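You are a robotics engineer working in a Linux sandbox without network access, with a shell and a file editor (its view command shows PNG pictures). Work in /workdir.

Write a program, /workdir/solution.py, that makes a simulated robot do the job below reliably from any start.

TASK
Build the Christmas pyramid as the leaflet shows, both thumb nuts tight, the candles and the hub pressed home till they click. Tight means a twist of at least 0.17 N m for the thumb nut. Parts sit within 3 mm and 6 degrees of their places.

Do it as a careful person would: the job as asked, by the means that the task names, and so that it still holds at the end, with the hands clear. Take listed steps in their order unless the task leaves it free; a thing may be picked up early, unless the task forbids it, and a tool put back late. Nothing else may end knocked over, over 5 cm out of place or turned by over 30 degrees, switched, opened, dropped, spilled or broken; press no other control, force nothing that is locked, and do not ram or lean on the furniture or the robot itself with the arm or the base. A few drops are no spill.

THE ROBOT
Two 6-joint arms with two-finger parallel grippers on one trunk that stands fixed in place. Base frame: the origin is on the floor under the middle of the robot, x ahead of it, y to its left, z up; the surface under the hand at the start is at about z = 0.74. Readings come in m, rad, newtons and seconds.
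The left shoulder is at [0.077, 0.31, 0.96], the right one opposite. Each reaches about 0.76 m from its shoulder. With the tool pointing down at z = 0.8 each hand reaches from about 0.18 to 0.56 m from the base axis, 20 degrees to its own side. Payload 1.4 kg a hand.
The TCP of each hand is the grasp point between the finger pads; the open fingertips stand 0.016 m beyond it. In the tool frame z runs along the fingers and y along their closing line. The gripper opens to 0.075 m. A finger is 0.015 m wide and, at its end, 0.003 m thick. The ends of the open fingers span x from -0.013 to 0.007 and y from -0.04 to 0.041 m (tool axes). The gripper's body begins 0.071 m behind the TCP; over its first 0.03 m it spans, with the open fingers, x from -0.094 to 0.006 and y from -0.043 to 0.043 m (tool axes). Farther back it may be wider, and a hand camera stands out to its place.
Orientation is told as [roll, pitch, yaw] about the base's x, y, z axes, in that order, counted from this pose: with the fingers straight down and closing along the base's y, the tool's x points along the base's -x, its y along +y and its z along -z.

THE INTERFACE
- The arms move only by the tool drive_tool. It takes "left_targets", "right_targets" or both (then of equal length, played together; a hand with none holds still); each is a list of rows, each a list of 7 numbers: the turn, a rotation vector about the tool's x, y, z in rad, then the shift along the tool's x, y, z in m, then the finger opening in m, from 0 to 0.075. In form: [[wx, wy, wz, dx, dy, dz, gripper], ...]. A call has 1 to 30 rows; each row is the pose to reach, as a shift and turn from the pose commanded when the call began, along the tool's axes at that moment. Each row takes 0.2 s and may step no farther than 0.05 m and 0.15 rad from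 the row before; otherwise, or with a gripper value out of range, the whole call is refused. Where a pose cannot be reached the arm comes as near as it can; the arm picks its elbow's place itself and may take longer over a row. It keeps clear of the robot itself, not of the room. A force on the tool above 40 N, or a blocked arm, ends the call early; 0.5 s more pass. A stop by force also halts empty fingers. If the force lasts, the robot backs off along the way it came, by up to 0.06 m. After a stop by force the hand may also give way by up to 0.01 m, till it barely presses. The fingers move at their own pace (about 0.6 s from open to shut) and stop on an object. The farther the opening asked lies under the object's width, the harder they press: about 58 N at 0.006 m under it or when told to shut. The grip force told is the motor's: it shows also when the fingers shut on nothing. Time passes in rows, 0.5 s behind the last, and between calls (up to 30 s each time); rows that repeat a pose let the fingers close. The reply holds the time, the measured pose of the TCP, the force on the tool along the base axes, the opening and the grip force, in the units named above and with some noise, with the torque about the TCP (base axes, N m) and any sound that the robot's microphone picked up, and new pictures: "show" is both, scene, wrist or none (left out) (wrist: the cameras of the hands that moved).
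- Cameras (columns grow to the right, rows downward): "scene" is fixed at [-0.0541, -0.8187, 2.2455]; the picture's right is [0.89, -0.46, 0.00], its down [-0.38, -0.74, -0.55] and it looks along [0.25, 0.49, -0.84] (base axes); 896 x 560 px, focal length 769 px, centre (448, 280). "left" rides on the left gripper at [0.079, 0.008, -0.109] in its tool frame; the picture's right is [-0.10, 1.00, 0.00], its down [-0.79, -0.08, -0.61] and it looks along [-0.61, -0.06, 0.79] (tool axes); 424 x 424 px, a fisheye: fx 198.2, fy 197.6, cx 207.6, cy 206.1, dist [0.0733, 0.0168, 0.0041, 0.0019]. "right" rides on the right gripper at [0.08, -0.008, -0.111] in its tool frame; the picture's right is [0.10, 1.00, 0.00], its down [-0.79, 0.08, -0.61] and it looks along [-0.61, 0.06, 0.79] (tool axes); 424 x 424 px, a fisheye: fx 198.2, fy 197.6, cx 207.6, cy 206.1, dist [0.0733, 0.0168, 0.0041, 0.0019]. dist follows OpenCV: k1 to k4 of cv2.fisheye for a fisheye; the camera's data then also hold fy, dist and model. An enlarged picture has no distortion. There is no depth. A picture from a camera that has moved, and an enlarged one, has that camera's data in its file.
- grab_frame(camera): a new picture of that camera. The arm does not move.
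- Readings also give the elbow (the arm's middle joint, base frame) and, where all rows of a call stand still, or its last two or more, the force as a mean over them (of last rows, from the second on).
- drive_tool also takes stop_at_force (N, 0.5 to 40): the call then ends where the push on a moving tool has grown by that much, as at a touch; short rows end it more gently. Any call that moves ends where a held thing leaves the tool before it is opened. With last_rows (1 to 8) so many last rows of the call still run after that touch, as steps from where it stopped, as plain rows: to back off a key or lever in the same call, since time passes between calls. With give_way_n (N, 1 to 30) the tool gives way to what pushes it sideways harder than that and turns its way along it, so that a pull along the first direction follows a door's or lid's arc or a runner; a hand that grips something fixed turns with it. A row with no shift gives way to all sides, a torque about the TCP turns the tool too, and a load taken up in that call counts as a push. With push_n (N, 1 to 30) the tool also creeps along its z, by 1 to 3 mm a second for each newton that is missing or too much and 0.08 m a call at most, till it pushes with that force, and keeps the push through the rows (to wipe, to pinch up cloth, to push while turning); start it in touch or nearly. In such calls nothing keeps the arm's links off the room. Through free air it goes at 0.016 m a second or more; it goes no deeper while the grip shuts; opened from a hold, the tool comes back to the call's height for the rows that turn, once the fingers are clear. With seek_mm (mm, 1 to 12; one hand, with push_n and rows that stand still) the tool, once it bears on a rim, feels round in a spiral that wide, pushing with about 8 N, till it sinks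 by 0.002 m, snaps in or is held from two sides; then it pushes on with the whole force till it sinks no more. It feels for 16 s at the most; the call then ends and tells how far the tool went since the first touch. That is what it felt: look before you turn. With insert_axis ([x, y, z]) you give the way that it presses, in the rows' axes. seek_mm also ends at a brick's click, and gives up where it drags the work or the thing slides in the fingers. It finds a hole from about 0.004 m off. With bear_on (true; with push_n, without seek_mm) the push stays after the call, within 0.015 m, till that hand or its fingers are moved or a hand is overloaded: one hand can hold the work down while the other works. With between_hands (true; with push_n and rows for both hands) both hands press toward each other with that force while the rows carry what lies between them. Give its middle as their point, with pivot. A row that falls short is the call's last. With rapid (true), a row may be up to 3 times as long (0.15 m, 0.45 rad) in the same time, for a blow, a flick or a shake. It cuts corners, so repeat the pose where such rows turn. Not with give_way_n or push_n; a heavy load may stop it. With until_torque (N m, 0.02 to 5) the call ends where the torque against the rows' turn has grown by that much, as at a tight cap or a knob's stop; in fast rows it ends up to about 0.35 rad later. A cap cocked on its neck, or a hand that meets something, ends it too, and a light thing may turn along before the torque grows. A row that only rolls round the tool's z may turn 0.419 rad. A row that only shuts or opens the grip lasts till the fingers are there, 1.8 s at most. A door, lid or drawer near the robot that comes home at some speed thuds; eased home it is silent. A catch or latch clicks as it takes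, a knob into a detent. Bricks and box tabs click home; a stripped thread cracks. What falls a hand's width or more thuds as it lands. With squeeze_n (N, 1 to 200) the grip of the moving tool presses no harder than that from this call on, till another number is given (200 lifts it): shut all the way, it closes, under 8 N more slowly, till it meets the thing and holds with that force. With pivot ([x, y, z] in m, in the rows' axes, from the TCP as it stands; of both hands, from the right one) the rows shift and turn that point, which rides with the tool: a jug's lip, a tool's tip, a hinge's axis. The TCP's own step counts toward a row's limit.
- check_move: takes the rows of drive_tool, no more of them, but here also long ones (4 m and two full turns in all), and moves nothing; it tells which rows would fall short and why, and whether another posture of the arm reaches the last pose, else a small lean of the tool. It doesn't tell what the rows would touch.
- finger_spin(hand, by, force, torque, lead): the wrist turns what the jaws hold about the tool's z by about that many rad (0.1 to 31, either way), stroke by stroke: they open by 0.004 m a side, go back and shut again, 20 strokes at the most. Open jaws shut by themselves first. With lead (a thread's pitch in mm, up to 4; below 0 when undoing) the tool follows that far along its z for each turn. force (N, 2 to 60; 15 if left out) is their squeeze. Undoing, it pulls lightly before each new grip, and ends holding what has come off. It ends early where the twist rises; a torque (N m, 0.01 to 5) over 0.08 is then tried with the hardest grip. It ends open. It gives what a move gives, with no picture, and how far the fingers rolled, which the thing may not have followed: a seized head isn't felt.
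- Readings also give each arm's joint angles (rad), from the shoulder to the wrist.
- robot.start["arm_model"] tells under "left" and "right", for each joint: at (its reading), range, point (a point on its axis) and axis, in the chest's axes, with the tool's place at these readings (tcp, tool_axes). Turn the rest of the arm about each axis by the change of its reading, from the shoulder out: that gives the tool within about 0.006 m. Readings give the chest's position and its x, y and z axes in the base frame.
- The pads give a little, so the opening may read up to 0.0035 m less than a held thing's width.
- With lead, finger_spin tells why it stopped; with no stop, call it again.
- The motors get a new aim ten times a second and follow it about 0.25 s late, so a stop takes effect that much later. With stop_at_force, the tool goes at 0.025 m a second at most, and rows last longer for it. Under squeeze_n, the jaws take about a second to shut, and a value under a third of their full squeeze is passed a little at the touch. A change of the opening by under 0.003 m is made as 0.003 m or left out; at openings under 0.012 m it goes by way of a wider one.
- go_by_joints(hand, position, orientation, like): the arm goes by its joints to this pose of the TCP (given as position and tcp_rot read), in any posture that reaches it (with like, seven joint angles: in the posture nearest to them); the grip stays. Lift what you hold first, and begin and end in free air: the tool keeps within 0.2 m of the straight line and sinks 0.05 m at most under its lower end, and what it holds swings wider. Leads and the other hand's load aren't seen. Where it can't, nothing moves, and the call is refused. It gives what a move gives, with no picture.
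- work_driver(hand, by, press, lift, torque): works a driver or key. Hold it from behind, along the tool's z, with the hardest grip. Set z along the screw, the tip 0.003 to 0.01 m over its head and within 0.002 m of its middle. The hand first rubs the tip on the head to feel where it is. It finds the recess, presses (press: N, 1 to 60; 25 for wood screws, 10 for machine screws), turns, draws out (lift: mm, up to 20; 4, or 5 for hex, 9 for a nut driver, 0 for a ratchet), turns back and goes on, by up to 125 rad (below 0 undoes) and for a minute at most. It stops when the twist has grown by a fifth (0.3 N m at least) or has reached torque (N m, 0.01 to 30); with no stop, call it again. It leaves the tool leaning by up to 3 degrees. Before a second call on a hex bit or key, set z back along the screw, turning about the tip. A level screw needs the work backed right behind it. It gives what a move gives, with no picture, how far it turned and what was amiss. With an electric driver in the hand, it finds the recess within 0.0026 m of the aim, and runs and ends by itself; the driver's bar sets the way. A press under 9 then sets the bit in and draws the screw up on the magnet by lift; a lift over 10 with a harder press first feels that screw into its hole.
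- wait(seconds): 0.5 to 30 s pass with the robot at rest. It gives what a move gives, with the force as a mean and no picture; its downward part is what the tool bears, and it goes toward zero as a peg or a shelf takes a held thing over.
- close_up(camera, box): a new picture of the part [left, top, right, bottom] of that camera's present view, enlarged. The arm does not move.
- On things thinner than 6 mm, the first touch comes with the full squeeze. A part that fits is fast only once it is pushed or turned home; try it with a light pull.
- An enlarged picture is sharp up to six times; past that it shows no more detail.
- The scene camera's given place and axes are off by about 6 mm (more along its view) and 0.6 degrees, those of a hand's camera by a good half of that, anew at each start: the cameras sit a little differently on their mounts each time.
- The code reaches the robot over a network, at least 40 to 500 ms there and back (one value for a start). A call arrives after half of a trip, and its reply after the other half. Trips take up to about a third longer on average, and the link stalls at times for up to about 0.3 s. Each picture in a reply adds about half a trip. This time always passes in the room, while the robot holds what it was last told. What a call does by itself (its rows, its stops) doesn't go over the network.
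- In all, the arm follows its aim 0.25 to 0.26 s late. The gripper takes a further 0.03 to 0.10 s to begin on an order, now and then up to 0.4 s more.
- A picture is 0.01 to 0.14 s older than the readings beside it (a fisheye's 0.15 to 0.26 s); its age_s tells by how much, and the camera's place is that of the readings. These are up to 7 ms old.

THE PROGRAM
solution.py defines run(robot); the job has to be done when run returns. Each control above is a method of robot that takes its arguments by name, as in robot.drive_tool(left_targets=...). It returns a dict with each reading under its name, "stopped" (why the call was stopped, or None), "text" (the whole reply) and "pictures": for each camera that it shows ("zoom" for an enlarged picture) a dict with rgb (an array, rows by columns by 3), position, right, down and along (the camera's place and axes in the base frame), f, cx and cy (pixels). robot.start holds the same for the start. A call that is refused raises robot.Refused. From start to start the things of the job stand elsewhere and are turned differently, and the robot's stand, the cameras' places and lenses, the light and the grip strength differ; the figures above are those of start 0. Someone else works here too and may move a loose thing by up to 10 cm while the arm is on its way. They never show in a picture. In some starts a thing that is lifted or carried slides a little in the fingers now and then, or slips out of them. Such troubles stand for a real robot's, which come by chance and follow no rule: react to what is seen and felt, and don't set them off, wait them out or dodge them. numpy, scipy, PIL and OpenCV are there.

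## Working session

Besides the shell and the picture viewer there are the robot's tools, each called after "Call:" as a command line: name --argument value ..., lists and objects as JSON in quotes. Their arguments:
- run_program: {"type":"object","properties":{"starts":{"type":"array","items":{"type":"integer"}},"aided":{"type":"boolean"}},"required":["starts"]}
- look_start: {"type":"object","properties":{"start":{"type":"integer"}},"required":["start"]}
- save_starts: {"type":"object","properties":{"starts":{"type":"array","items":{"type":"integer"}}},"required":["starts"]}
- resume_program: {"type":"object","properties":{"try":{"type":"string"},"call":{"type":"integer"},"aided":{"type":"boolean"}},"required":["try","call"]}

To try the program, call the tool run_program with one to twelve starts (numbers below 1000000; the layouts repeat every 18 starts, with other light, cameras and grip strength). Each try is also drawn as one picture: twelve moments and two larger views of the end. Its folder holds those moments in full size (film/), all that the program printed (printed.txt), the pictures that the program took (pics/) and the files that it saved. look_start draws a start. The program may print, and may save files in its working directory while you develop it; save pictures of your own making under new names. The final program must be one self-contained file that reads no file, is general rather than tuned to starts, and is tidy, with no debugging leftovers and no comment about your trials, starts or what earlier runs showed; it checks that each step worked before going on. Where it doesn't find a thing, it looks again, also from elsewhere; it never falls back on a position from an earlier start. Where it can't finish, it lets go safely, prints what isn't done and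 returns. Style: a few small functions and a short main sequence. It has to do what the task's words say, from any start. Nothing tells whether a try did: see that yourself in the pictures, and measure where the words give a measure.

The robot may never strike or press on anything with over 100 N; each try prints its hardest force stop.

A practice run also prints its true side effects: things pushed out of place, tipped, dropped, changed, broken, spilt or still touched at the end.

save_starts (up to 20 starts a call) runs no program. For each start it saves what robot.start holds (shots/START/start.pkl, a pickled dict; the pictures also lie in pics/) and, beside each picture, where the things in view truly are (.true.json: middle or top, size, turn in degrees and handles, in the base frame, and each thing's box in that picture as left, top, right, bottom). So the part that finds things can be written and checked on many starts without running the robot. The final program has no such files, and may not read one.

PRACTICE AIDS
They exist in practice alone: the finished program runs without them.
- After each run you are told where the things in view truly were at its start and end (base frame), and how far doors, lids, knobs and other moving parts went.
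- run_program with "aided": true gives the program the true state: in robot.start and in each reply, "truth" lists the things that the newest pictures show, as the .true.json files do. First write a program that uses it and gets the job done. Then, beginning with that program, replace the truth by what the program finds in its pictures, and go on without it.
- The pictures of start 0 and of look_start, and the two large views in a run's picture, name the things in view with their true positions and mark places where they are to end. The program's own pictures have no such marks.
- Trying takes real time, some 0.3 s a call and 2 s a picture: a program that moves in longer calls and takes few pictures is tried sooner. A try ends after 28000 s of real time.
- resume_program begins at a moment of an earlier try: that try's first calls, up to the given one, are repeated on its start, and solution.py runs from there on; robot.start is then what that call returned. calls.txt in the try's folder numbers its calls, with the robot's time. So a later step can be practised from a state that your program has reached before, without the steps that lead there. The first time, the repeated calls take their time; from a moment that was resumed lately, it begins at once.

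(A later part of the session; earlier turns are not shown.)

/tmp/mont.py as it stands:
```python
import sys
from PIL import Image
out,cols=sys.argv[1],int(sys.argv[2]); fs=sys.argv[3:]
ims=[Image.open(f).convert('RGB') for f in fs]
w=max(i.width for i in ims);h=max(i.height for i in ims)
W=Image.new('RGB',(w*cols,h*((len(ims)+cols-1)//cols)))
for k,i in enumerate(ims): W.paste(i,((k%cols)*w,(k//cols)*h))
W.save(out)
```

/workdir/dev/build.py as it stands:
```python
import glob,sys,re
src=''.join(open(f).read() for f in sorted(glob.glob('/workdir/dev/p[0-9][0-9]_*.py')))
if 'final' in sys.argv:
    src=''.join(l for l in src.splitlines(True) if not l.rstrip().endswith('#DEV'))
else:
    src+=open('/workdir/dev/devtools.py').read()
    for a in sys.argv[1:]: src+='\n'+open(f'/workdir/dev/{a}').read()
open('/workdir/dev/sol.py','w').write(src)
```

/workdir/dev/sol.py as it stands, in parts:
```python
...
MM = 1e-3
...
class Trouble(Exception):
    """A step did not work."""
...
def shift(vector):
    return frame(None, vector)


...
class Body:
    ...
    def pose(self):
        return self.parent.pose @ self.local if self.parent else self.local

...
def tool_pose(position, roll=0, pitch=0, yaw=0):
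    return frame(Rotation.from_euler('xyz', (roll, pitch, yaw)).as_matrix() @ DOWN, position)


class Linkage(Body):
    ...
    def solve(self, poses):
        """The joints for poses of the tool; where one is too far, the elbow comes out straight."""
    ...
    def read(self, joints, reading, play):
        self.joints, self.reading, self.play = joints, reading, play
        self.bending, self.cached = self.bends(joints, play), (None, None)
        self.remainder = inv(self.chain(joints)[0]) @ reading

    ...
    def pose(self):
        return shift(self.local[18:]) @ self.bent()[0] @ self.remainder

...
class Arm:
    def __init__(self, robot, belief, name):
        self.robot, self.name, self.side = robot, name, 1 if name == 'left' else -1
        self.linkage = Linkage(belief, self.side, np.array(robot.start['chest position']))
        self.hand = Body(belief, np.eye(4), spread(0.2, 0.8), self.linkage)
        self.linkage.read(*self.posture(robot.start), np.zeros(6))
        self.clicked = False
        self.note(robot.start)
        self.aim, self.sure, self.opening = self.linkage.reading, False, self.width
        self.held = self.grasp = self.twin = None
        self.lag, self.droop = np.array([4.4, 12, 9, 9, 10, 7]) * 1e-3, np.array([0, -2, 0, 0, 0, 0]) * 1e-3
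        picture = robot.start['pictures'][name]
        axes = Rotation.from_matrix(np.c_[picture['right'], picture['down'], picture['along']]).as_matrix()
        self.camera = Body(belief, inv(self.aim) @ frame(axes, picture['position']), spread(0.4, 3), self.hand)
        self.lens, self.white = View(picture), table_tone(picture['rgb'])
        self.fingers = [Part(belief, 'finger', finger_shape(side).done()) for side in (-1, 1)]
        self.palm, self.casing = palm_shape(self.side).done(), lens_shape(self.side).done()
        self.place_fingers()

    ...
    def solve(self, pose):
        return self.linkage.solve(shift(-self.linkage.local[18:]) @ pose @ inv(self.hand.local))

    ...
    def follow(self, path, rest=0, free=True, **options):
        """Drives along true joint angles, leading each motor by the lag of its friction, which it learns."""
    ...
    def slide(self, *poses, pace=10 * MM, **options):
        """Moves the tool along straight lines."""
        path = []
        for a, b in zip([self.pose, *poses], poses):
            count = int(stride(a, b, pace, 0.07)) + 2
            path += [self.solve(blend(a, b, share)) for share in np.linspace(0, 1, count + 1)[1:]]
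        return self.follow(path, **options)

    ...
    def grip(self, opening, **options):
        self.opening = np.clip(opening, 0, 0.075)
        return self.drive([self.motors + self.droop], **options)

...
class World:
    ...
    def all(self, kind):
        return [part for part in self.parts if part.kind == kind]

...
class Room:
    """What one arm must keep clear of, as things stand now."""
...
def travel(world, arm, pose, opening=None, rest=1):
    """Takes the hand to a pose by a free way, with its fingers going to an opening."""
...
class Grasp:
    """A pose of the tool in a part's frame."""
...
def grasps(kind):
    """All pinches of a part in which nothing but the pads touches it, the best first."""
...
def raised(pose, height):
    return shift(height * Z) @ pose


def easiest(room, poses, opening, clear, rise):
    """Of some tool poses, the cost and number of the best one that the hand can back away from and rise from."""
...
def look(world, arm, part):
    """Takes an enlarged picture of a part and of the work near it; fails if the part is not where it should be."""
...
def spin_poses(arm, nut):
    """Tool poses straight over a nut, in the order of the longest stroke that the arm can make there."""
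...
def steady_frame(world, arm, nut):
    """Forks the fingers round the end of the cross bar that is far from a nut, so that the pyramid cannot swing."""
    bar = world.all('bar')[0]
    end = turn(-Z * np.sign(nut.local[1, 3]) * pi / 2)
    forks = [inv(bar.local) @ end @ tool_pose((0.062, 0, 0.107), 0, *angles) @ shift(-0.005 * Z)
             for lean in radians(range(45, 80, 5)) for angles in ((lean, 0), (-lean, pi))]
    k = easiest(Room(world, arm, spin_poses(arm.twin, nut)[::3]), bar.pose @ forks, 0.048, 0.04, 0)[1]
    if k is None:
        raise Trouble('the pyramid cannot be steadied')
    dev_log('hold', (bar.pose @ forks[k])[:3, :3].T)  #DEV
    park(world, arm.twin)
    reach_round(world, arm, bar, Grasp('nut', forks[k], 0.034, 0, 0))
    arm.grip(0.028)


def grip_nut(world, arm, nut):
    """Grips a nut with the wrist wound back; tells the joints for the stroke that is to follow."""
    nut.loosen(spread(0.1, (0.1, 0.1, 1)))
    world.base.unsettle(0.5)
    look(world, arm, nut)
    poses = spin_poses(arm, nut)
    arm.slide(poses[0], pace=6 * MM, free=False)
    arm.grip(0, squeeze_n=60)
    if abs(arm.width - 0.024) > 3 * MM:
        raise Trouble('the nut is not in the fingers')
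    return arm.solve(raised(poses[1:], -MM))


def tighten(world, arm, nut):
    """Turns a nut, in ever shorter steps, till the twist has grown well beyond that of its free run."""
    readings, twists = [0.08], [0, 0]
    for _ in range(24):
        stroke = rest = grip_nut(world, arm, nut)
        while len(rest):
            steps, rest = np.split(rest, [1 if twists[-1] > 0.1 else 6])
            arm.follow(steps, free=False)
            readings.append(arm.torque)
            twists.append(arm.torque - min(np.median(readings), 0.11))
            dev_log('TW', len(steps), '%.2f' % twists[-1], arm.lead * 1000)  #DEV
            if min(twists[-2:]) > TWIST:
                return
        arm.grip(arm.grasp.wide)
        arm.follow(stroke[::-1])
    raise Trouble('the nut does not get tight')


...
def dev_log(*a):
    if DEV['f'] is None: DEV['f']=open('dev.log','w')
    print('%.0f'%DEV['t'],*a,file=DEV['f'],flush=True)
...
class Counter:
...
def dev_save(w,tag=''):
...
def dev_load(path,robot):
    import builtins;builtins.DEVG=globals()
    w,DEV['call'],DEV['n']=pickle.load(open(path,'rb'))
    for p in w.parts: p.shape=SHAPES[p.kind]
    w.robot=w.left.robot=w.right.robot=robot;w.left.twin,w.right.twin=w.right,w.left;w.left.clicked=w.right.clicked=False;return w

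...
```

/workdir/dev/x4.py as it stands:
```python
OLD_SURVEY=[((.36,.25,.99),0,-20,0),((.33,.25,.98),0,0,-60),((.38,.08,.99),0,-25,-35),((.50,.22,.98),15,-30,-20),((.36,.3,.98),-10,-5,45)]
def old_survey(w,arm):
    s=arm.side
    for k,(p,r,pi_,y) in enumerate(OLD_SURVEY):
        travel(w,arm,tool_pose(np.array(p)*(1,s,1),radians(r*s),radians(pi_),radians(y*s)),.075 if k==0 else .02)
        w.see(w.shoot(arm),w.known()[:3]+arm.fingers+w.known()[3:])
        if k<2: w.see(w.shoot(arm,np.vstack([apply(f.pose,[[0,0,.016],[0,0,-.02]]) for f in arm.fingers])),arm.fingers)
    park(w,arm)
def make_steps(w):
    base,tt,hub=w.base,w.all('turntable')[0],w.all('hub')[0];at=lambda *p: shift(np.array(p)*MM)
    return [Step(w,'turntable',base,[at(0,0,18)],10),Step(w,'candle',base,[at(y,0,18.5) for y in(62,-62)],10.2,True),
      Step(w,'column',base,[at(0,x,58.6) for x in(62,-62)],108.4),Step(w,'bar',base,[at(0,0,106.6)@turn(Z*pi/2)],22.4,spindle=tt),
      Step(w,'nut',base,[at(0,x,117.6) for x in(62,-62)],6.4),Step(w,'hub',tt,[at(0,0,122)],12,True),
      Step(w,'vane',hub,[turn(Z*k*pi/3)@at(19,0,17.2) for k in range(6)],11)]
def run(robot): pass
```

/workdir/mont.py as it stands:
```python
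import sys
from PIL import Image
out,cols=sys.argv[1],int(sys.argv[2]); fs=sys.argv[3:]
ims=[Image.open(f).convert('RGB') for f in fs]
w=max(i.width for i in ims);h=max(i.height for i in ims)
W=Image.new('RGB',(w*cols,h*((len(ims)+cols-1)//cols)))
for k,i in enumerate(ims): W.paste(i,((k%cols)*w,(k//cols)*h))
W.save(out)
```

View /workdir/runs/030_start3/film.png

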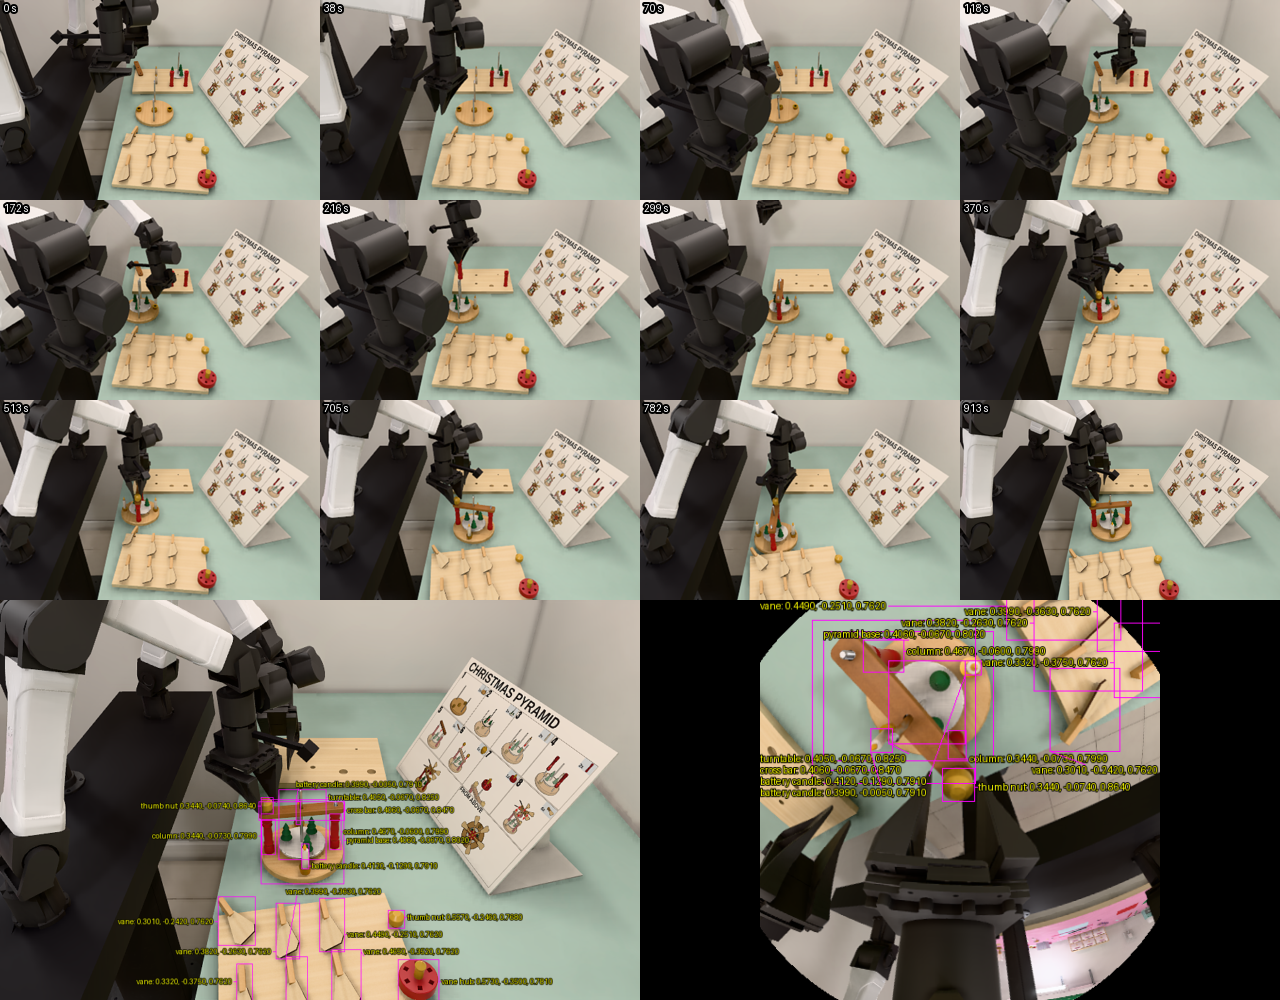

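```bash
cd /workdir/runs/030_start3; sed -n '426,470p' dev.log | cut -c1-260; grep " TW \| see " dev.log | sed -n '/^3[3-9][0-9] /,$p' | awk '$1>320 && $1<720' | cut -c1-190 | awk '/see/{print substr($0,1,150);next}{printf "%s:%s ",$3,$4}'
```

```text
321 SAVED call 202 nut
321 hold [[ 0.    0.57 -0.82]
 [ 1.   -0.01 -0.  ]
 [-0.01 -0.82 -0.57]]
321 travel right 0 [4. 4.]
326   drive r 19  at [ 261.4 -424.2  989.8] aim-at [-1.32 -0.43  5.38] F [0.3, 0.7, -1.2] w 33.4 0.1 
326      miss [ 2.  5. -2.  7. -3.  1.] [-1. -1. -1.  1.  1.  1.] [ 0.41 -1.34  0.45]
326 travel left 0 [4. 4.]
332   drive l 27  at [364.8 121.  865.8] aim-at [-1.56 -2.03 -3.04] F [-1.3, -0.2, 1.5] w 48.1 0.1 
332      miss [-2. -1. -3.  1. -5.  0.] [ 1.  1.  1. -1. -1. -1.] [-0.78  0.26 -1.64]
332 see v079 base 0.57/95 s2.5 d2.1/0.1 | turn 0.74/128 s0.7 d0.1/0.0 | colu 0.73/75 s1.2 d0.2/0.3 | colu 0.80/10 s1.5 d0.2/0.2 | cand 0.80/59 s1.9 d0.3/0.3 | cand 0.76/58 s1.3 d0.3/0.1 | nut 0.76/42 s1.9 d0.5/0.1 | bar 0.66/39 s2.8 d0.3/0.5
334   drive l 6  at [365.7 103.  854.7] aim-at [-2.4  -0.22 -5.46] F [0.5, 1.5, 2.0] w 48.1 0.0 
334      miss [ 3. -4.  2. -3.  5.  5.] [ 1.  1.  1. -1.  1.  1.] [ 0.13  0.22 -0.49]
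334 see v080 base 0.58/96 s1.3 d0.9/0.1 | turn 0.73/121 s1.1 d0.1/0.0 | colu 0.69/72 s1.7 d0.2/0.4 | colu 0.83/16 s0.7 d0.1/0.2 | cand 0.78/60 s1.7 d0.3/0.2 | cand 0.76/57 s0.3 d0.0/0.4 | nut 0.73/39 s0.8 d0.2/0.1 | bar 0.61/40 s2.5 d0.1/0.4
336   drive l 4  at [364.   92.9 844.7] aim-at [-1.01 -1.5  -3.6 ] F [-3.9, 0.3, 1.7] w 48.1 0.2 
336      miss [ 2. -0. -9.  6. -3. -5.] [ 1.  1.  1. -1.  1.  1.] [-1.33  1.56 -2.2 ]
336 grasp error (2.5 -1.3 0.4 mm | -0.1 0.2 -0.4 deg)
337   drive l 2  at [364.3  93.9 844.8] aim-at [ 1.09 -1.61  1.34] F [5.3, 0.1, -1.3] w 30.1 0.0 
337 travel right 0 [4. 4.]
344   drive r 37  at [385.4 -92.3 917.5] aim-at [-21.12  69.31 -13.14] F [-5.3, -4.8, -0.6] w 38.5 0.1 
346   drive r 37  at [361.  -25.9 906.4] aim-at [ 3.28  2.91 -2.04] F [-2.3, -3.8, -0.3] w 38.5 0.1 
346      miss [-2. -1.  4. -2.  0. -1.] [ 1.   1.  -1.  -1.   0.8 -1. ] [-0.31  1.04  0.5 ]
346 see v081 base 0.78/43 s2.8 d3.3/0.5 | turn 0.80/203 s3.3 d0.5/0.5 | bar 0.79/98 s5.1 d1.0/0.3 | colu 0.60/37 s2.4 d0.3/0.1 | colu 0.78/58 s2.8 d0.4/0.4 | cand 0.78/24 s0.9 d0.1/0.2 | nut 0.84/137 s3.1 d0.7/0.6
348   drive r 5  at [361.  -27.2 889.8] aim-at [-0.59 -1.41 -5.32] F [0.6, 1.1, 1.3] w 38.5 0.1 
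348      miss [-4. -3.  3. -3. -3. -1.] [-1.   0.6  1.  -1.  -1.  -1. ] [-0.88  0.82 -0.18]
348 see v082 base 0.86/29 s0.8 d0.4/0.4 | turn 0.78/194 s1.6 d0.4/0.3 | bar 0.80/97 s3.9 d0.9/0.3 | colu 0.65/35 s2.3 d0.3/0.1 | colu 0.77/56 s2.5 d0.3/0.4 | cand 0.77/25 s1.1 d0.1/0.1 | nut 0.81/138 s2.8 d1.0/0.1
350   drive r 4  at [362.3 -27.7 881.9] aim-at [-1.74 -1.67 -7.75] F [-0.1, 1.3, 2.1] w 38.5 0.0 
350      miss [-2. -1.  1. -0. -2.  1.] [-1.  1.  1. -1. -1. -1.] [-0.03  0.5  -0.08]
351   drive r 2 {'squeeze_n': 60} at [362.  -27.6 882.1] aim-at [0.26 0.04 0.13] F [-0.5, -0.5, 0.1] w 23.6 59.0 
353   drive r 7  at [362.6 -30.7 881.8] aim-at [ 3.03 -1.03 -2.59] F [-4.4, -4.6, -0.6] w 23.6 59.7 
353      miss [-1.  7. -8. -0. -0.  7.] [-1.  1. -1.  1.  1.  1.] [-1.5  -0.99  0.68]
353 TW 6 0.01 [ -4.52  18.56 -17.72   7.3    7.98  12.82]
355   drive r 7  at [361.9 -33.  881.7] aim-at [ 3.9  -0.41 -2.53] F [-7.9, -8.7, 0.5] w 23.6 59.5 
355      miss [-0.  4. -5. -7.  4.  2.] [-1.  1. -1.  1.  1.  1.] [-2.29 -1.73  0.5 ]
355 TW 6 0.01 [ -3.31  15.35 -14.69   0.6   12.11   8.55]
357   drive r 7  at [361.1 -33.7 881.9] aim-at [ 4.27 -0.61  2.68] F [2.0, 1.0, 1.4] w 23.6 58.8 
357      miss [-1.  3. -6. -4.  5.  5.] [-1. -1.  1. -1.  1.  1.] [-2.08 -1.32  0.17]
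357 TW 6 -0.00 [ -3.78 -12.13   6.03 -14.32  13.03  11.61]
358   drive r 7  at [359.7 -32.3 882.1] aim-at [ 2.25 -0.03  2.83] F [7.7, 5.3, 1.0] w 23.6 58.7 
358      miss [-1.  2. -3. -1.  6.  8.] [-1.  -1.   1.  -1.  -0.6  1. ] [-1.83  0.28  0.31]
358 TW 6 0.01 [ -4.49 -13.61   9.44 -11.73  -0.65  13.9 ]
360   drive r 7  at [359.5 -30.6 881.8] aim-at [-0.89  1.26  3.22] F [6.0, 3.8, 0.8] w 23.6 59.3 
360      miss [ 1.  2. -4.  6.  5.  4.] [ 0.4 -1.   1.  -1.  -1.   1. ] [-0.06  0.29  0.08]
360 TW 6 -0.03 [  2.25 -12.99   7.77  -4.42  -4.41  10.56]
362   drive r 3  at [360.2 -30.  881.8] aim-at [-2.01  0.89  2.6 ] F [4.3, 2.1, 0.9] w 23.6 58.7 
332 see v079 base 0.57/95 s2.5 d2.1/0.1 | turn 0.74/128 s0.7 d0.1/0.0 | colu 0.73/75 s1.2 d0.2/0.3 | colu 0.80/10 s1.5 d0.2/0.2 | cand 0.80/59 s1.9 d0
334 see v080 base 0.58/96 s1.3 d0.9/0.1 | turn 0.73/121 s1.1 d0.1/0.0 | colu 0.69/72 s1.7 d0.2/0.4 | colu 0.83/16 s0.7 d0.1/0.2 | cand 0.78/60 s1.7 d0
346 see v081 base 0.78/43 s2.8 d3.3/0.5 | turn 0.80/203 s3.3 d0.5/0.5 | bar 0.79/98 s5.1 d1.0/0.3 | colu 0.60/37 s2.4 d0.3/0.1 | colu 0.78/58 s2.8 d0.
348 see v082 base 0.86/29 s0.8 d0.4/0.4 | turn 0.78/194 s1.6 d0.4/0.3 | bar 0.80/97 s3.9 d0.9/0.3 | colu 0.65/35 s2.3 d0.3/0.1 | colu 0.77/56 s2.5 d0.
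6:0.01 6:0.01 6:-0.00 6:0.01 6:-0.03 2:0.00 370 see v083 base 0.80/21 s1.7 d2.2/0.5 | turn 0.77/184 s2.2 d0.5/1.3 | bar 0.75/90 s6.2 d1.4/0.6 | colu 0.65/35 s0.7 d0.1/0.1 | colu 0.73/50 s4.0 d0.
6:0.02 6:0.01 6:0.01 6:0.01 6:0.00 2:-0.02 393 see v084 base 0.84/26 s1.7 d1.7/1.1 | turn 0.79/193 s1.7 d0.3/0.4 | bar 0.77/91 s4.9 d1.3/0.4 | colu 0.70/42 s1.1 d0.1/0.3 | colu 0.74/58 s4.1 d0.
6:0.02 6:-0.02 6:0.01 6:-0.02 6:0.00 2:-0.01 416 see v085 base 0.83/24 s1.6 d1.9/0.5 | turn 0.79/181 s1.0 d0.2/0.2 | bar 0.78/88 s4.1 d1.3/0.3 | colu 0.67/39 s2.4 d0.3/0.2 | colu 0.75/58 s2.6 d0.
6:-0.01 6:0.00 6:-0.01 6:0.03 6:0.00 2:-0.03 439 see v086 base 0.82/25 s1.6 d1.7/1.5 | turn 0.76/191 s5.0 d0.5/0.9 | bar 0.80/94 s4.6 d1.3/0.3 | colu 0.71/40 s2.8 d0.3/0.2 | colu 0.73/62 s6.8 d0.
6:0.02 6:0.00 6:0.02 6:-0.03 6:-0.03 2:0.00 462 see v087 base 0.87/23 s1.2 d1.3/0.7 | turn 0.77/192 s1.3 d0.3/0.1 | bar 0.78/93 s4.3 d1.1/0.4 | colu 0.68/39 s2.6 d0.4/0.1 | colu 0.76/56 s4.2 d0.
6:0.01 6:0.00 6:0.03 6:-0.02 6:-0.04 2:0.00 485 see v088 base 0.88/24 s1.8 d2.8/0.4 | turn 0.79/189 s1.1 d0.1/0.4 | bar 0.79/91 s4.6 d1.2/0.4 | colu 0.67/39 s3.6 d0.4/0.2 | colu 0.74/58 s2.4 d0.
6:0.00 6:0.00 6:0.03 6:0.03 6:-0.03 2:0.02 508 see v089 base 0.84/28 s1.3 d2.9/0.1 | turn 0.78/180 s1.2 d0.2/0.2 | bar 0.77/95 s4.7 d1.1/0.4 | colu 0.65/40 s3.2 d0.5/0.2 | colu 0.75/56 s2.5 d0.
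6:-0.02 6:-0.02 6:0.00 6:-0.04 6:0.07 2:0.00 531 see v090 base 0.84/24 s1.7 d2.8/0.4 | turn 0.76/178 s2.0 d0.3/0.4 | bar 0.79/93 s3.9 d1.0/0.4 | colu 0.63/41 s3.4 d0.3/0.2 | colu 0.75/58 s1.2 d0.
6:-0.01 6:0.01 6:0.04 6:0.00 6:0.03 2:-0.01 553 see v091 base 0.83/28 s1.3 d3.2/0.4 | turn 0.78/175 s1.5 d0.1/0.2 | bar 0.77/94 s5.1 d1.0/0.6 | colu 0.66/50 s2.9 d0.3/0.2 | colu 0.75/56 s1.3 d0.
6:0.00 6:0.03 6:0.12 1:0.14 1:0.11 1:0.12 1:0.12 1:0.13 1:0.16 1:0.12 1:0.14 1:0.16 1:0.15 1:0.23 1:0.17 1:0.15 1:0.24 584 see v092 base 0.88/28 s3.0 d7.0/1.9 | turn 0.81/186 s1.2 d0.1/0.3 | bar 0.82/98 s4.5 d1.1/0.4 | colu 0.71/40 s3.3 d0.3/0.3 | colu 0.77/65 s1.3 d0.
1:0.17 1:0.11 1:0.51 1:0.03 6:0.03 6:0.11 1:0.10 6:0.14 1:0.16 1:0.13 1:0.10 6:0.05 611 see v093 base 0.11/22 s1.7 d4.6/1.3 | turn 0.02/176 s1.2 d3.2/0.8 | bar 0.14/94 s1.1 d1.0/2.5 | colu 0.00/41 s0.4 d1.4/0.6 | colu 0.76/58 s2.2 d5.
6:0.05 6:0.05 6:0.02 6:0.03 6:-0.02 2:-0.01 635 see v094 base 0.18/37 s2.5 d7.0/2.8 | turn 0.02/182 s1.0 d2.5/2.2 | bar 0.09/88 s0.5 d1.1/0.1 | colu 0.00/39 s0.2 d0.5/0.1 | colu 0.19/55 s2.0 d5.
6:0.10 6:0.00 6:-0.02 6:0.02 6:0.02 2:-0.02 658 see v095 base 0.70/61 s5.2 d17.2/5.2 | MOVED1 | turn 0.71/187 s0.8 d0.8/8.4 | bar 0.75/85 s3.2 d1.2/7.7 | colu 0.75/53 s1.8 d0.4/0.3 | colu 0.77/6
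6:0.01 6:0.03 6:0.02 6:0.14 1:0.08 6:0.03 1:0.03 682 see v096 base 0.06/67 s1.4 d3.7/0.7 | turn 0.01/139 s1.1 d2.9/0.0 | bar 0.25/67 s4.1 d10.8/3.2 | colu 0.00/46 s0.9 d3.4/1.5 | colu 0.75/62 s2.3 d4
6:-0.04 6:0.01 6:0.07 6:0.01 6:0.06 2:-0.02 706 see v097 base 0.09/78 s1.3 d0.8/3.3 | turn 0.06/127 s3.5 d9.8/0.1 | bar 0.32/75 s3.5 d9.6/5.7 | colu 0.17/30 s4.1 d18.9/8.7 | colu 0.20/60 s1.9 d0
6:0.02 6:0.07 6:0.04 6:0.07 6:0.02 
```

```bash
cd /workdir/runs/030_start10; grep " TW \| see \|hold\|SAVED" dev.log | awk '$1>306 && $1<880' | cut -c1-190 | awk '/see|hold|SAVED/{print "| " substr($0,1,70);next}{printf "%s:%s ",$3,$4}'
```

```text
| 307 see v072 base 0.91/69 s1.7 d1.7/0.3 | turn 0.85/200 s2.5 d0.6/0.2 
| 307 SAVED call 185 nut
| 307 hold [[-0.01  0.57 -0.82]
| 318 see v073 base 0.63/101 s3.2 d2.4/0.2 | turn 0.77/125 s3.5 d0.5/0.1
| 320 see v074 base 0.63/98 s2.7 d0.8/0.3 | turn 0.77/127 s4.1 d0.5/0.1 
| 332 see v075 base 0.81/41 s1.2 d1.4/0.1 | turn 0.81/196 s2.8 d1.3/0.2 
| 334 see v076 base 0.83/29 s0.3 d0.6/0.2 | turn 0.83/191 s2.4 d0.7/0.2 
6:-0.01 6:0.02 6:0.07 6:0.02 6:-0.01 1:0.00 | 356 see v077 base 0.86/29 s1.2 d1.4/0.6 | turn 0.81/181 s2.1 d0.7/1.0 
6:0.01 6:0.04 6:0.00 6:-0.02 6:0.01 1:0.00 | 379 see v078 base 0.86/30 s1.3 d1.3/0.6 | turn 0.80/184 s1.6 d0.4/0.2 
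6:-0.03 6:0.02 6:-0.01 6:-0.02 6:0.00 1:-0.04 | 401 see v079 base 0.84/28 s1.5 d1.9/0.5 | turn 0.82/167 s1.3 d0.1/0.3 
6:-0.05 6:-0.02 6:-0.01 6:0.02 6:0.01 1:-0.02 | 424 see v080 base 0.86/28 s1.2 d1.3/0.1 | turn 0.80/170 s1.7 d0.3/0.3 
6:-0.01 6:0.00 6:-0.01 6:0.02 6:0.01 1:0.00 | 447 see v081 base 0.88/29 s1.5 d2.0/0.2 | turn 0.81/171 s2.0 d0.3/0.4 
6:0.01 6:0.01 6:0.02 6:-0.10 6:0.00 1:-0.01 | 469 see v082 base 0.86/30 s1.1 d1.3/0.4 | turn 0.80/167 s1.4 d0.3/0.5 
6:0.02 6:0.00 6:-0.02 6:0.00 6:0.00 1:-0.04 | 491 see v083 base 0.90/30 s0.9 d2.3/0.1 | turn 0.79/164 s1.7 d0.6/0.2 
6:0.00 6:-0.01 6:0.00 6:0.03 6:-0.01 1:0.00 | 513 see v084 base 0.87/32 s1.4 d3.5/0.5 | turn 0.80/161 s1.1 d0.2/0.1 
6:0.01 6:-0.01 6:-0.03 6:0.01 6:-0.03 1:-0.01 | 535 see v085 base 0.86/35 s1.3 d2.7/0.1 | turn 0.83/168 s1.1 d0.4/0.1 
6:0.01 6:0.04 6:-0.01 6:0.15 1:0.12 1:0.07 5:0.16 | 559 see v086 base 0.81/34 s1.3 d2.1/1.6 | turn 0.83/181 s2.1 d0.2/0.9 
1:0.10 6:0.12 1:0.11 1:0.17 1:0.20 1:0.17 1:0.32 1:0.26 | 577 see v087 base 0.85/123 s1.8 d6.0/5.9 | turn 0.85/112 s2.1 d0.3/0.3
| 577 SAVED call 333 tight
| 588 see v088 nut 0.85/104 s2.1 d2.1/0.1
| 590 see v089 nut 0.79/97 s2.4 d1.3/0.2
| 595 see v090 nut 0.72/91 s1.2 d1.2/0.5
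| 599 see v091 base 0.87/36 s1.8 d2.4/0.3 | turn 0.81/75 s1.3 d0.2/0.2 |
| 601 see v092 base 0.89/28 s2.1 d0.9/0.2 | turn 0.81/73 s1.8 d0.7/0.1 |
| 605 see v093 base 0.87/17 s2.6 d1.5/0.2 | turn 0.83/99 s1.9 d0.7/0.2 |
| 609 see v094 base 0.90/21 s1.4 d0.8/0.1 | turn 0.81/95 s2.0 d0.5/0.3 |
| 609 SAVED call 352 nut
| 609 hold [[-0.08 -0.57 -0.82]
| 613 see v095 base 0.76/94 s2.8 d1.7/0.4 | turn 0.79/121 s5.2 d0.6/0.4 
| 616 see v096 base 0.78/90 s3.5 d2.0/0.2 | turn 0.80/116 s4.9 d0.6/0.2 
| 623 see v097 base 0.83/117 s1.9 d1.4/0.5 | turn 0.87/139 s3.2 d0.7/0.2
| 625 see v098 base 0.82/123 s0.3 d0.3/0.0 | turn 0.86/132 s2.9 d0.5/0.2
6:0.01 6:-0.05 6:0.04 6:0.00 6:0.01 1:-0.01 | 648 see v099 base 0.83/111 s0.6 d0.9/0.8 | turn 0.84/129 s2.4 d0.5/0.1
6:-0.02 6:-0.02 6:0.02 6:-0.03 6:0.01 1:0.03 | 670 see v100 base 0.84/120 s0.9 d1.7/1.1 | turn 0.85/125 s2.4 d0.5/0.2
6:0.02 6:-0.02 6:-0.01 6:-0.01 6:-0.02 1:0.00 | 692 see v101 base 0.84/112 s0.5 d0.2/1.0 | turn 0.85/131 s2.9 d0.6/0.2
6:-0.05 6:-0.02 6:-0.03 6:-0.02 6:-0.10 1:-0.02 | 715 see v102 base 0.84/122 s0.5 d0.6/0.4 | turn 0.84/135 s3.2 d0.6/0.3
6:0.04 6:-0.02 6:-0.01 6:0.04 6:0.02 1:0.00 | 738 see v103 base 0.84/117 s0.4 d0.3/0.8 | turn 0.87/126 s3.0 d0.6/0.2
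6:0.00 6:-0.03 6:0.00 6:0.03 6:0.00 1:0.00 | 760 see v104 base 0.84/122 s0.7 d1.7/0.7 | turn 0.86/133 s2.9 d0.4/0.2
6:0.02 6:0.02 6:0.01 6:0.04 6:-0.01 1:-0.01 | 783 see v105 base 0.85/123 s0.7 d1.1/0.5 | turn 0.86/131 s2.8 d0.4/0.2
6:0.02 6:0.00 6:0.01 6:0.01 6:0.00 1:0.01 | 806 see v106 base 0.84/134 s0.5 d1.2/0.5 | turn 0.86/134 s3.3 d0.5/0.2
6:0.04 6:-0.01 6:-0.01 6:0.01 6:0.00 1:-0.01 | 828 see v107 base 0.83/126 s0.7 d1.7/0.6 | turn 0.83/134 s3.6 d0.4/0.3
6:0.06 6:0.01 6:0.06 6:0.20 1:0.06 6:0.13 | 851 see v108 base 0.84/126 s1.8 d2.3/4.0 | turn 0.85/124 s2.8 d0.5/0.2
1:0.11 1:0.12 1:0.20 1:0.16 1:0.07 6:0.13 1:0.53 1:0.17 1:0.48 1:0.45 | 871 see v109 base 0.82/66 s2.0 d7.3/6.6 | turn 0.79/170 s1.5 d0.5/0.3 
| 871 SAVED call 499 tight
```

```bash
cd /workdir/runs/030_start3; python3 /workdir/mont.py /tmp/m.png 3 v080.jpg v091.jpg v092.jpg v093.jpg ../030_start10/v087.jpg ../030_start10/v109.jpg; awk '$1>553 && $1<604' dev.log | grep -v miss | cut -c1-150
```

```text
555   drive r 4  at [362.3 -40.7 877.2] aim-at [ 2.51 -0.96  3.89] F [2.8, 4.4, -0.2] w 38.5 0.0 
556   drive r 2 {'squeeze_n': 60} at [361.7 -40.8 876.4] aim-at [0.87 0.57 1.89] F [-0.9, -1.0, 0.3] w 23.6 58.9 
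558   drive r 8  at [363.1 -44.4 876. ] aim-at [ 3.54 -2.02 -2.55] F [-4.5, -3.5, -0.1] w 23.6 59.3 
558 TW 6 0.00 [ -6.73  18.03 -16.41   6.36   9.34  15.46]
560   drive r 7  at [362.1 -47.3 875.7] aim-at [ 4.67 -1.24 -2.14] F [-5.8, -5.3, 0.7] w 23.6 58.8 
560 TW 6 0.03 [ -7.78  14.3  -14.64   0.18   8.81  11.94]
562   drive r 7  at [359.  -48.9 875.8] aim-at [ 7.87 -0.    5.01] F [-0.3, 0.7, -0.7] w 23.6 58.5 
562 TW 6 0.12 [ -9.26 -16.06   0.42 -19.25  13.25  23.46]
563   drive r 2  at [358.9 -49.3 875.7] aim-at [7.53 0.48 5.08] F [-0.1, 1.0, -0.4] w 23.6 59.0 
563 TW 1 0.14 [ -7.91 -15.48  -0.8  -17.51  13.03  26.81]
564   drive r 2  at [357.8 -49.  876.3] aim-at [8.31 0.12 4.44] F [2.8, 1.5, -0.2] w 23.6 58.5 
564 TW 1 0.11 [ -9.17 -15.97   2.12 -22.14  13.45  25.05]
565   drive r 2  at [356.7 -48.5 876.7] aim-at [ 9.14 -0.48  3.98] F [5.6, 4.6, 1.0] w 23.6 59.4 
565 TW 1 0.12 [-10.65 -19.01   8.13 -29.05  15.33  26.57]
566   drive r 2  at [355.9 -48.7 876.7] aim-at [ 9.72 -0.41  3.9 ] F [7.1, 5.9, 1.8] w 23.6 59.0 
566 TW 1 0.12 [-10.67 -14.86   1.92 -24.75  15.91  25.56]
566   drive r 2  at [354.1 -48.7 876.4] aim-at [11.24 -0.42  4.14] F [6.1, 5.7, 0.8] w 23.6 59.0 
566 TW 1 0.13 [-11.66  -9.07  -8.42 -18.4   18.14  26.55]
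567   drive r 2  at [353.2 -48.2 876.5] aim-at [11.88 -0.9   3.97] F [2.0, 2.1, 1.1] w 23.6 59.1 
567 TW 1 0.16 [-11.84 -10.7   -5.73 -20.96  22.11  32.39]
568   drive r 2  at [352.9 -48.  876.8] aim-at [11.89 -0.99  3.62] F [5.0, 3.9, 1.1] w 23.6 58.9 
568 TW 1 0.12 [-12.35 -11.97  -1.86 -24.08  20.77  36.89]
569   drive r 2  at [352.3 -48.  876.2] aim-at [12.23 -0.84  4.17] F [4.7, 3.3, 1.9] w 23.2 59.4 
569 TW 1 0.14 [-11.24 -15.22   0.68 -27.4   22.52  38.05]
570   drive r 2  at [352.2 -47.5 876.5] aim-at [12.09 -1.16  3.83] F [4.7, 2.7, 1.5] w 23.2 58.6 
570 TW 1 0.16 [-11.58 -17.98   6.86 -32.1   21.77  42.73]
571   drive r 2  at [351.9 -47.3 876.6] aim-at [12.17 -1.15  3.7 ] F [5.6, 4.6, 2.3] w 23.2 59.2 
571 TW 1 0.15 [-10.72 -16.9    6.14 -32.07  22.47  42.1 ]
572   drive r 2  at [352.  -47.2 876.4] aim-at [11.89 -1.01  3.87] F [-3.1, -1.0, 0.0] w 23.2 59.0 
572 TW 1 0.23 [ -9.25 -17.94   7.55 -32.48  22.76  46.06]
573   drive r 2  at [352.4 -47.  876.8] aim-at [11.34 -0.95  3.45] F [4.8, 2.6, 0.1] w 23.2 58.7 
573 TW 1 0.17 [ -6.27 -15.92   6.25 -30.98  26.13  43.07]
574   drive r 2  at [351.6 -45.8 876.7] aim-at [10.94 -0.56  3.54] F [3.4, 2.2, 1.1] w 23.2 58.9 
574 TW 1 0.15 [ -5.16 -14.52   4.82 -30.12  24.69  38.87]
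575   drive r 2  at [349.4 -43.6 877.1] aim-at [11.31 -0.39  3.14] F [3.8, 2.1, 0.7] w 23.2 59.2 
575 TW 1 0.24 [ -4.6  -13.48   5.72 -33.17  25.57  41.07]
576   drive r 2  at [348.1 -43.8 876.9] aim-at [1.59 0.57 1.33] F [0.6, 0.7, -0.4] w 38.2 0.1 
583   drive r 34  at [362.5 -41.5 875.2] aim-at [1.85 0.85 5.31] F [7.4, 6.9, 0.8] w 38.2 0.0 
584   drive r 34  at [362.1 -41.8 875.6] aim-at [2.25 1.15 4.91] F [4.6, 4.9, -0.8] w 38.2 0.1 
584 see v092 base 0.88/28 s3.0 d7.0/1.9 | turn 0.81/186 s1.2 d0.1/0.3 | bar 0.82/98 s4.5 d1.1/0.4 | colu 0.71/40 s3.3 d0.3/0.3 | colu 0.77/65 s1.3 d0.
586   drive r 4  at [359.9 -48.2 878. ] aim-at [ 1.99 -1.47  4.03] F [5.4, 7.1, 0.4] w 38.2 0.0 
587   drive r 2 {'squeeze_n': 60} at [359.1 -48.5 877.7] aim-at [1.11 0.81 1.38] F [-0.5, 1.0, 0.2] w 23.7 59.0 
588   drive r 2  at [355.1 -49.6 877.6] aim-at [ 3.23  1.48 -4.  ] F [-8.2, -8.6, 0.4] w 23.7 58.6 
588 TW 1 0.17 [  0.31  20.16 -11.94  -7.46   7.86  15.02]
589   drive r 2  at [353.9 -49.1 877.7] aim-at [ 7.59  2.8  -4.05] F [-1.3, -1.2, -0.1] w 23.7 59.0 
589 TW 1 0.11 [ -6.48  23.47 -17.03 -20.83   6.12  21.04]
590   drive r 2  at [352.4 -46.4 877.3] aim-at [10.95 -2.23 -3.78] F [-8.2, -6.3, -0.4] w 23.7 58.7 
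590 TW 1 0.51 [-14.59  20.15 -10.99 -28.5   23.15  47.63]
591   drive r 2  at [354.  -48.1 877. ] aim-at [10.03 -1.1  -3.36] F [-6.6, -7.5, 0.3] w 23.7 58.5 
591 TW 1 0.03 [-12.02  20.57 -14.44 -18.44  20.69  13.14]
593   drive r 7  at [355.5 -50.6 877. ] aim-at [ 6.36 -2.82 -3.2 ] F [-5.4, -3.7, -0.3] w 23.7 59.0 
593 TW 6 0.03 [ -9.2   18.16 -14.24  -1.71  18.92   7.99]
595   drive r 7  at [361.  -50.4 877.6] aim-at [-0.39 -4.88 -2.95] F [1.2, 1.2, 0.6] w 23.7 59.1 
595 TW 6 0.11 [-7.35  7.    3.23  7.88  9.92 22.33]
596   drive r 2  at [360.9 -49.6 878.1] aim-at [-0.9  -6.02  2.76] F [1.2, 2.3, -1.3] w 23.7 59.3 
596 TW 1 0.10 [ -7.07 -17.98  18.61   2.75  13.43  19.13]
598   drive r 7  at [362.7 -49.6 879.4] aim-at [-2.32 -4.39  1.28] F [5.9, 5.3, 1.7] w 23.7 59.2 
598 TW 6 0.14 [ -5.43 -14.01  17.19   4.95   4.54  19.94]
598   drive r 2  at [359.  -50.4 878.7] aim-at [-1.96 -5.03  2.3 ] F [8.9, 6.7, 1.1] w 23.7 59.0 
598 TW 1 0.16 [ -7.26 -10.01   6.81  17.     4.11  17.49]
599   drive r 2  at [359.  -50.4 878.2] aim-at [-0.15 -4.48  2.4 ] F [5.9, 4.2, 1.5] w 23.7 59.1 
599 TW 1 0.13 [ -9.27 -15.66  14.26   2.32   2.42  17.51]
600   drive r 2  at [359.5 -51.4 878.6] aim-at [-1.47  0.03  2.7 ] F [5.4, 3.3, 0.7] w 23.7 58.5 
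600 TW 1 0.10 [ -2.96 -14.84  13.5   -2.66  -9.72  24.72]
602   drive r 7  at [355.5 -52.  877.9] aim-at [-1.34  5.33  3.3 ] F [8.6, 2.7, 0.5] w 23.7 59.7 
602 TW 6 0.05 [  8.3  -13.03   9.11 -14.21 -14.03  18.75]
```

View /tmp/m.png

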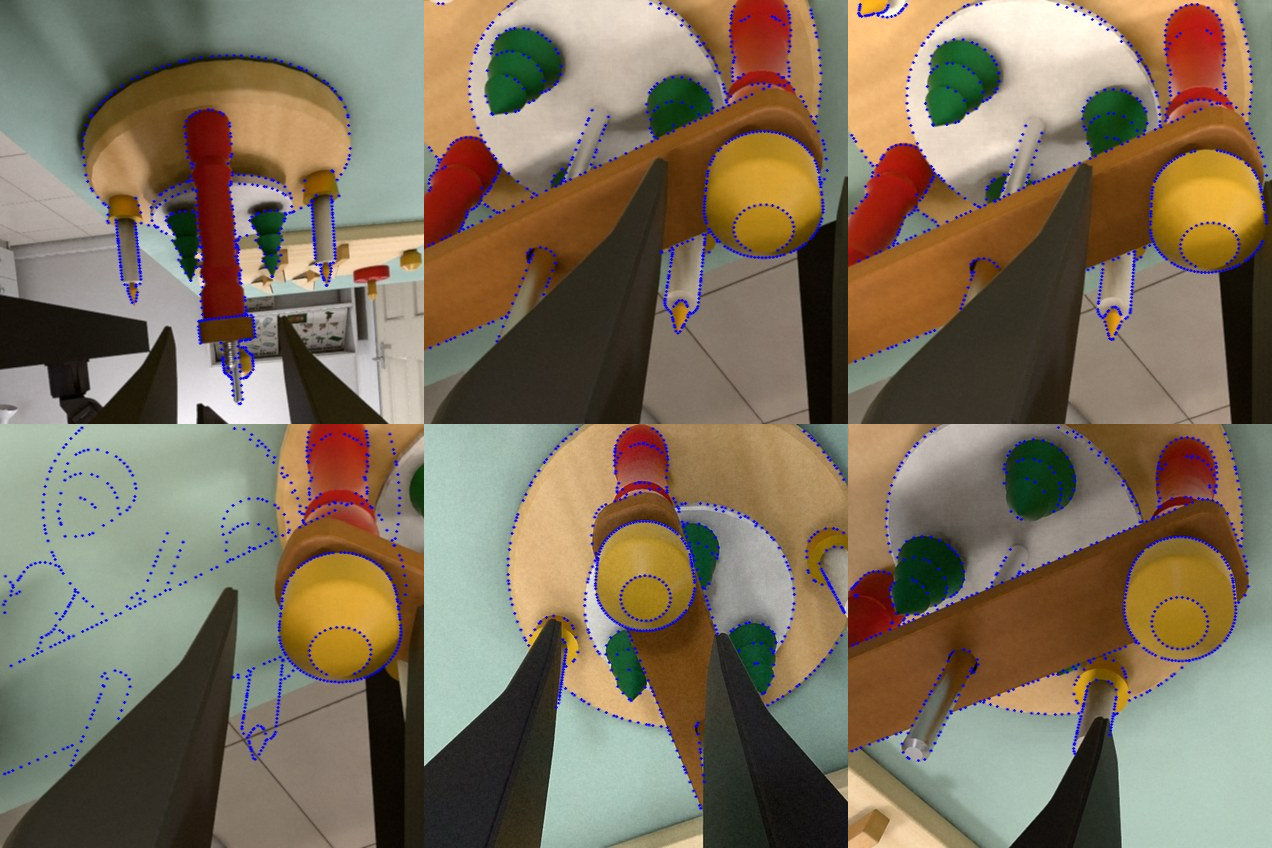

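```bash
cd /workdir/runs; cat ../dev/x6.py | cut -c1-220; for d in 018 019 020 021 022 023 024 025 026; do echo == $d; grep -c . ${d}_start3/dev.log; grep -i "TRUE\|truth\|yaw" ${d}_start3/dev.log | head -3 | cut -c1-200; done; grep " TW" 026_start3/dev.log | tail -25 | cut -c1-120
```

```text
exec(open('/workdir/dev/x4.py').read().split('def run')[0])
def run(robot):
    DEV['both']=1
    w=dev_load('/workdir/runs/021_start3/w0269.pkl',Counter(robot));arm=w.right;nut=[p for p in w.all('nut') if p.fitted][0]
    for squeeze,n in((20,8),(30,8),(58,24)):
        poses = spin_poses(arm, nut)
        now = np.argmax([np.trace(inv(pose) @ arm.pose) for pose in poses])
        arm.follow(arm.solve(poses[now::-1]));look_at_work(w, arm, nut)
        poses = spin_poses(arm, nut);arm.slide(poses[0], free=False)
        arm.grip(0, squeeze_n=squeeze);arm.grip(0)
        for joints in arm.solve(raised(poses[1:], -1.5 * MM))[:n]:
            arm.follow([(arm.joints + joints) / 2, joints], free=False)
            dev_log('TW',squeeze, '%.2f' % arm.torque, arm.lead * 1000)
        arm.grip(arm.grasp.wide)
        look_at_work(w,arm,nut);dev_log('BASE',dev_fmt(w.base.pose),dev_fmt(nut.local))
== 018
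31
== 019
123
== 020
55
== 021
27
== 022
52
== 023
149
== 024
13
== 025
37
== 026
102
565 TW 5 0.23 [-12.63  10.95  -9.04  -6.52   1.86  35.55]
566 TW 1 0.23 [-17.    16.72 -19.06 -13.59  17.43  40.07]
567 TW 1 0.28 [-22.69  13.9  -14.07  -7.71  21.02  45.93]
568 TW 1 0.39 [-25.48   9.72  -5.58 -29.03  24.57  49.16]
```

```bash
cd /workdir/dev; python3 - <<'EOF'
s=open('p06_arm.py').read()
s=s.replace("self.aim, self.sure, self.opening = self.linkage.reading, False, self.width","self.aim, self.sure, self.opening = self.linkage.reading, False, min(self.width, 0.075)")
open('p06_arm.py','w').write(s)
s=open('p10_work.py').read()
a=s.index('    forks = [inv(bar.local)');b=s.index("    dev_log('hold'")
s=s[:a]+"""    room = Room(world, arm, spin_poses(arm.twin, nut)[::3])
    for depth in (0.04, 0.048, 0.055, 0.062):
        forks = [inv(bar.local) @ end @ tool_pose((depth, 0, 0.107), 0, *angles) @ shift(-0.005 * Z)
                 for lean in radians(range(45, 85, 5)) for angles in ((lean, 0), (-lean, pi))]
        k = easiest(room, bar.pose @ forks, 0.048, 0.055, 0)[1]
        if k is not None:
            break
    else:
        raise Trouble('the pyramid cannot be steadied')
"""+s[b:]
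s=s.replace("dev_log('hold', (bar.pose @ forks[k])[:3, :3].T)","dev_log('hold', depth, (bar.pose @ forks[k])[:3, :3].T.ravel())")
s=s.replace("Grasp('nut', forks[k], 0.034, 0, 0)","Grasp('bar', forks[k], 0.034, 0, 0)")
s=s.replace("def grip_nut(world, arm, nut):","def grip_nut(world, arm, nut, home):")
s=s.replace("    return arm.solve(raised(poses[1:], -MM))","""    poses[:, :3, 3] += np.linspace(0 * Z, np.clip(home - nut.middle, -3 * MM, 3 * MM) * (1, 1, 0), len(poses)) - MM * Z
    return arm.solve(poses[1:])""")
s=s.replace("readings, twists = [0.08], [0, 0]","readings, twists, home = [0.08], [0, 0], nut.middle").replace("grip_nut(world, arm, nut)\n","grip_nut(world, arm, nut, home)\n")
open('p10_work.py','w').write(s)
EOF
cat > x10.py <<'EOF'
exec(open('/workdir/dev/x4.py').read().split('def run')[0])
def truth_line(w,arm):
    T=w.robot.grab_frame(camera=arm.name)['truth'];n=[t for t in T if t['name']=='thumb nut' and t['centre'][2]>.85];b=[t for t in T if t['name']=='cross bar']
    return (n[0]['yaw'] if n else 0,b[0]['yaw'] if b else 0,n[0]['centre'] if n else 0)
def run(robot):
    w=dev_load('/workdir/runs/030_start3/w0202.pkl',Counter(robot));arm=w.right;nut=[p for p in w.all('nut') if p.fitted][0]
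    arm.grasp=grasps('nut')[0];steady_frame(w,arm.twin,nut)
    travel(w,arm,raised(spin_poses(arm,nut)[0],.025),arm.grasp.wide);look(w,arm,nut)
    arm.slide(raised(spin_poses(arm,nut)[0],.008),pace=6*MM);home=nut.middle
    for k in range(11):
        if k in(8,9): dev_save(w,'stroke%d'%k)
        stroke=grip_nut(w,arm,nut,home);dev_log('STROKE',k,(nut.middle-home)*1000,nut.local[2,3]*1000,truth_line(w,arm))
        if k<9: arm.follow(stroke,free=False)
        else:
            for j in stroke[:32 if k==9 else 10]:
                r=arm.follow([j],free=False);r2=w.robot.wait(seconds=.5)
                dev_log('TW yaw %.1f'%degrees(np.arctan2(*arm.pose[1::-1,0])),truth_line(w,arm),r['right_wrist_torque'],r2['right_wrist_torque'],r2['right_force'],arm.lead*1000,'w',arm.width,'L',np.array(r['left_position'])*1000,r2['left_force'])
            stroke=stroke[:32 if k==9 else 10]
        arm.grip(arm.grasp.wide);dev_log('OPEN',truth_line(w,arm));arm.follow(stroke[::-1])
EOF
export PYTHONPATH=$PYTHONPATH:/workdir/dev; python3 build.py x10.py && cp sol.py ../solution.py
```

```text
(no output)
```

Call:
resume_program --try "030_start3" --call 202 --aided true

```text
start 3: the program crashed; ended at 637 s after 219 calls; force stops 0; side effects: pyramid nut0 is still touched; pyramid bridge is still touched; picture: runs/031_start3/film.png
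truly, at the start (base frame, m): pyramid base middle [0.418, 0.012, 0.802], turned -91.0 degrees; turntable middle [0.535, 0.305, 0.813], turned -90.0 degrees; column middle [0.497, 0.2, 0.789], turned -90.0 degrees; column middle [0.563, 0.2, 0.789], turned -90.0 degrees; cross bar middle [0.331, 0.363, 0.761], turned -76.0 degrees; vane middle [0.338, -0.137, 0.762], turned -112.0 degrees; vane middle [0.334, -0.273, 0.762], turned -96.0 degrees; vane middle [0.412, -0.178, 0.762], turned -96.0 degrees; vane middle [0.402, -0.28, 0.762], turned -96.0 degrees; vane middle [0.48, -0.185, 0.762], turned -96.0 degrees; vane middle [0.47, -0.287, 0.762], turned -96.0 degrees; thumb nut middle [0.541, -0.148, 0.768], turned -141.0 degrees; battery candle middle [0.425, 0.3, 0.776], turned -90.0 degrees; thumb nut middle [0.586, -0.209, 0.768], turned -104.0 degrees; battery candle middle [0.425, 0.22, 0.776], turned -90.0 degrees; vane hub middle [0.573, -0.314, 0.781], turned -110.0 degrees
truly, at the end (base frame, m): pyramid base middle [0.359, 0.03, 0.802], turned -99.0 degrees; turntable middle [0.359, 0.03, 0.825], turned -144.0 degrees; column middle [0.369, 0.091, 0.799], turned -107.0 degrees; column middle [0.349, -0.031, 0.799], turned -107.0 degrees; cross bar middle [0.359, 0.03, 0.847], turned -99.0 degrees; vane middle [0.338, -0.137, 0.762], turned -112.0 degrees; vane middle [0.334, -0.273, 0.762], turned -96.0 degrees; vane middle [0.412, -0.178, 0.762], turned -96.0 degrees; vane middle [0.402, -0.28, 0.762], turned -96.0 degrees; vane middle [0.48, -0.185, 0.762], turned -96.0 degrees; vane middle [0.47, -0.287, 0.762], turned -96.0 degrees; thumb nut middle [0.349, -0.031, 0.864], turned 41.0 degrees; battery candle middle [0.42, 0.02, 0.791],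 turned -129.0 degrees; thumb nut middle [0.586, -0.209, 0.768], turned -104.0 degrees; battery candle middle [0.298, 0.04, 0.791], turned 141.0 degrees; vane hub middle [0.573, -0.314, 0.781], turned -110.0 degrees
Traceback (most recent call last):
  File "solution.py", line 1470, in run
    r=arm.follow([j],free=False);r2=w.robot.wait(seconds=.5)
  File "solution.py", line 799, in follow
    reply = self.drive([*aims, *aims[-1:].repeat(rest, 0)], motors[:-2], **options)
  File "solution.py", line 771, in drive
    raise Trouble(f'the {self.name} hand was stopped: {reply["stopped"] or "out of reach"}')
<run_path>.Trouble: the right hand was stopped: stopped in row 1 (left hand): the held thing left the tool; the commanded pose is now the measured one
```

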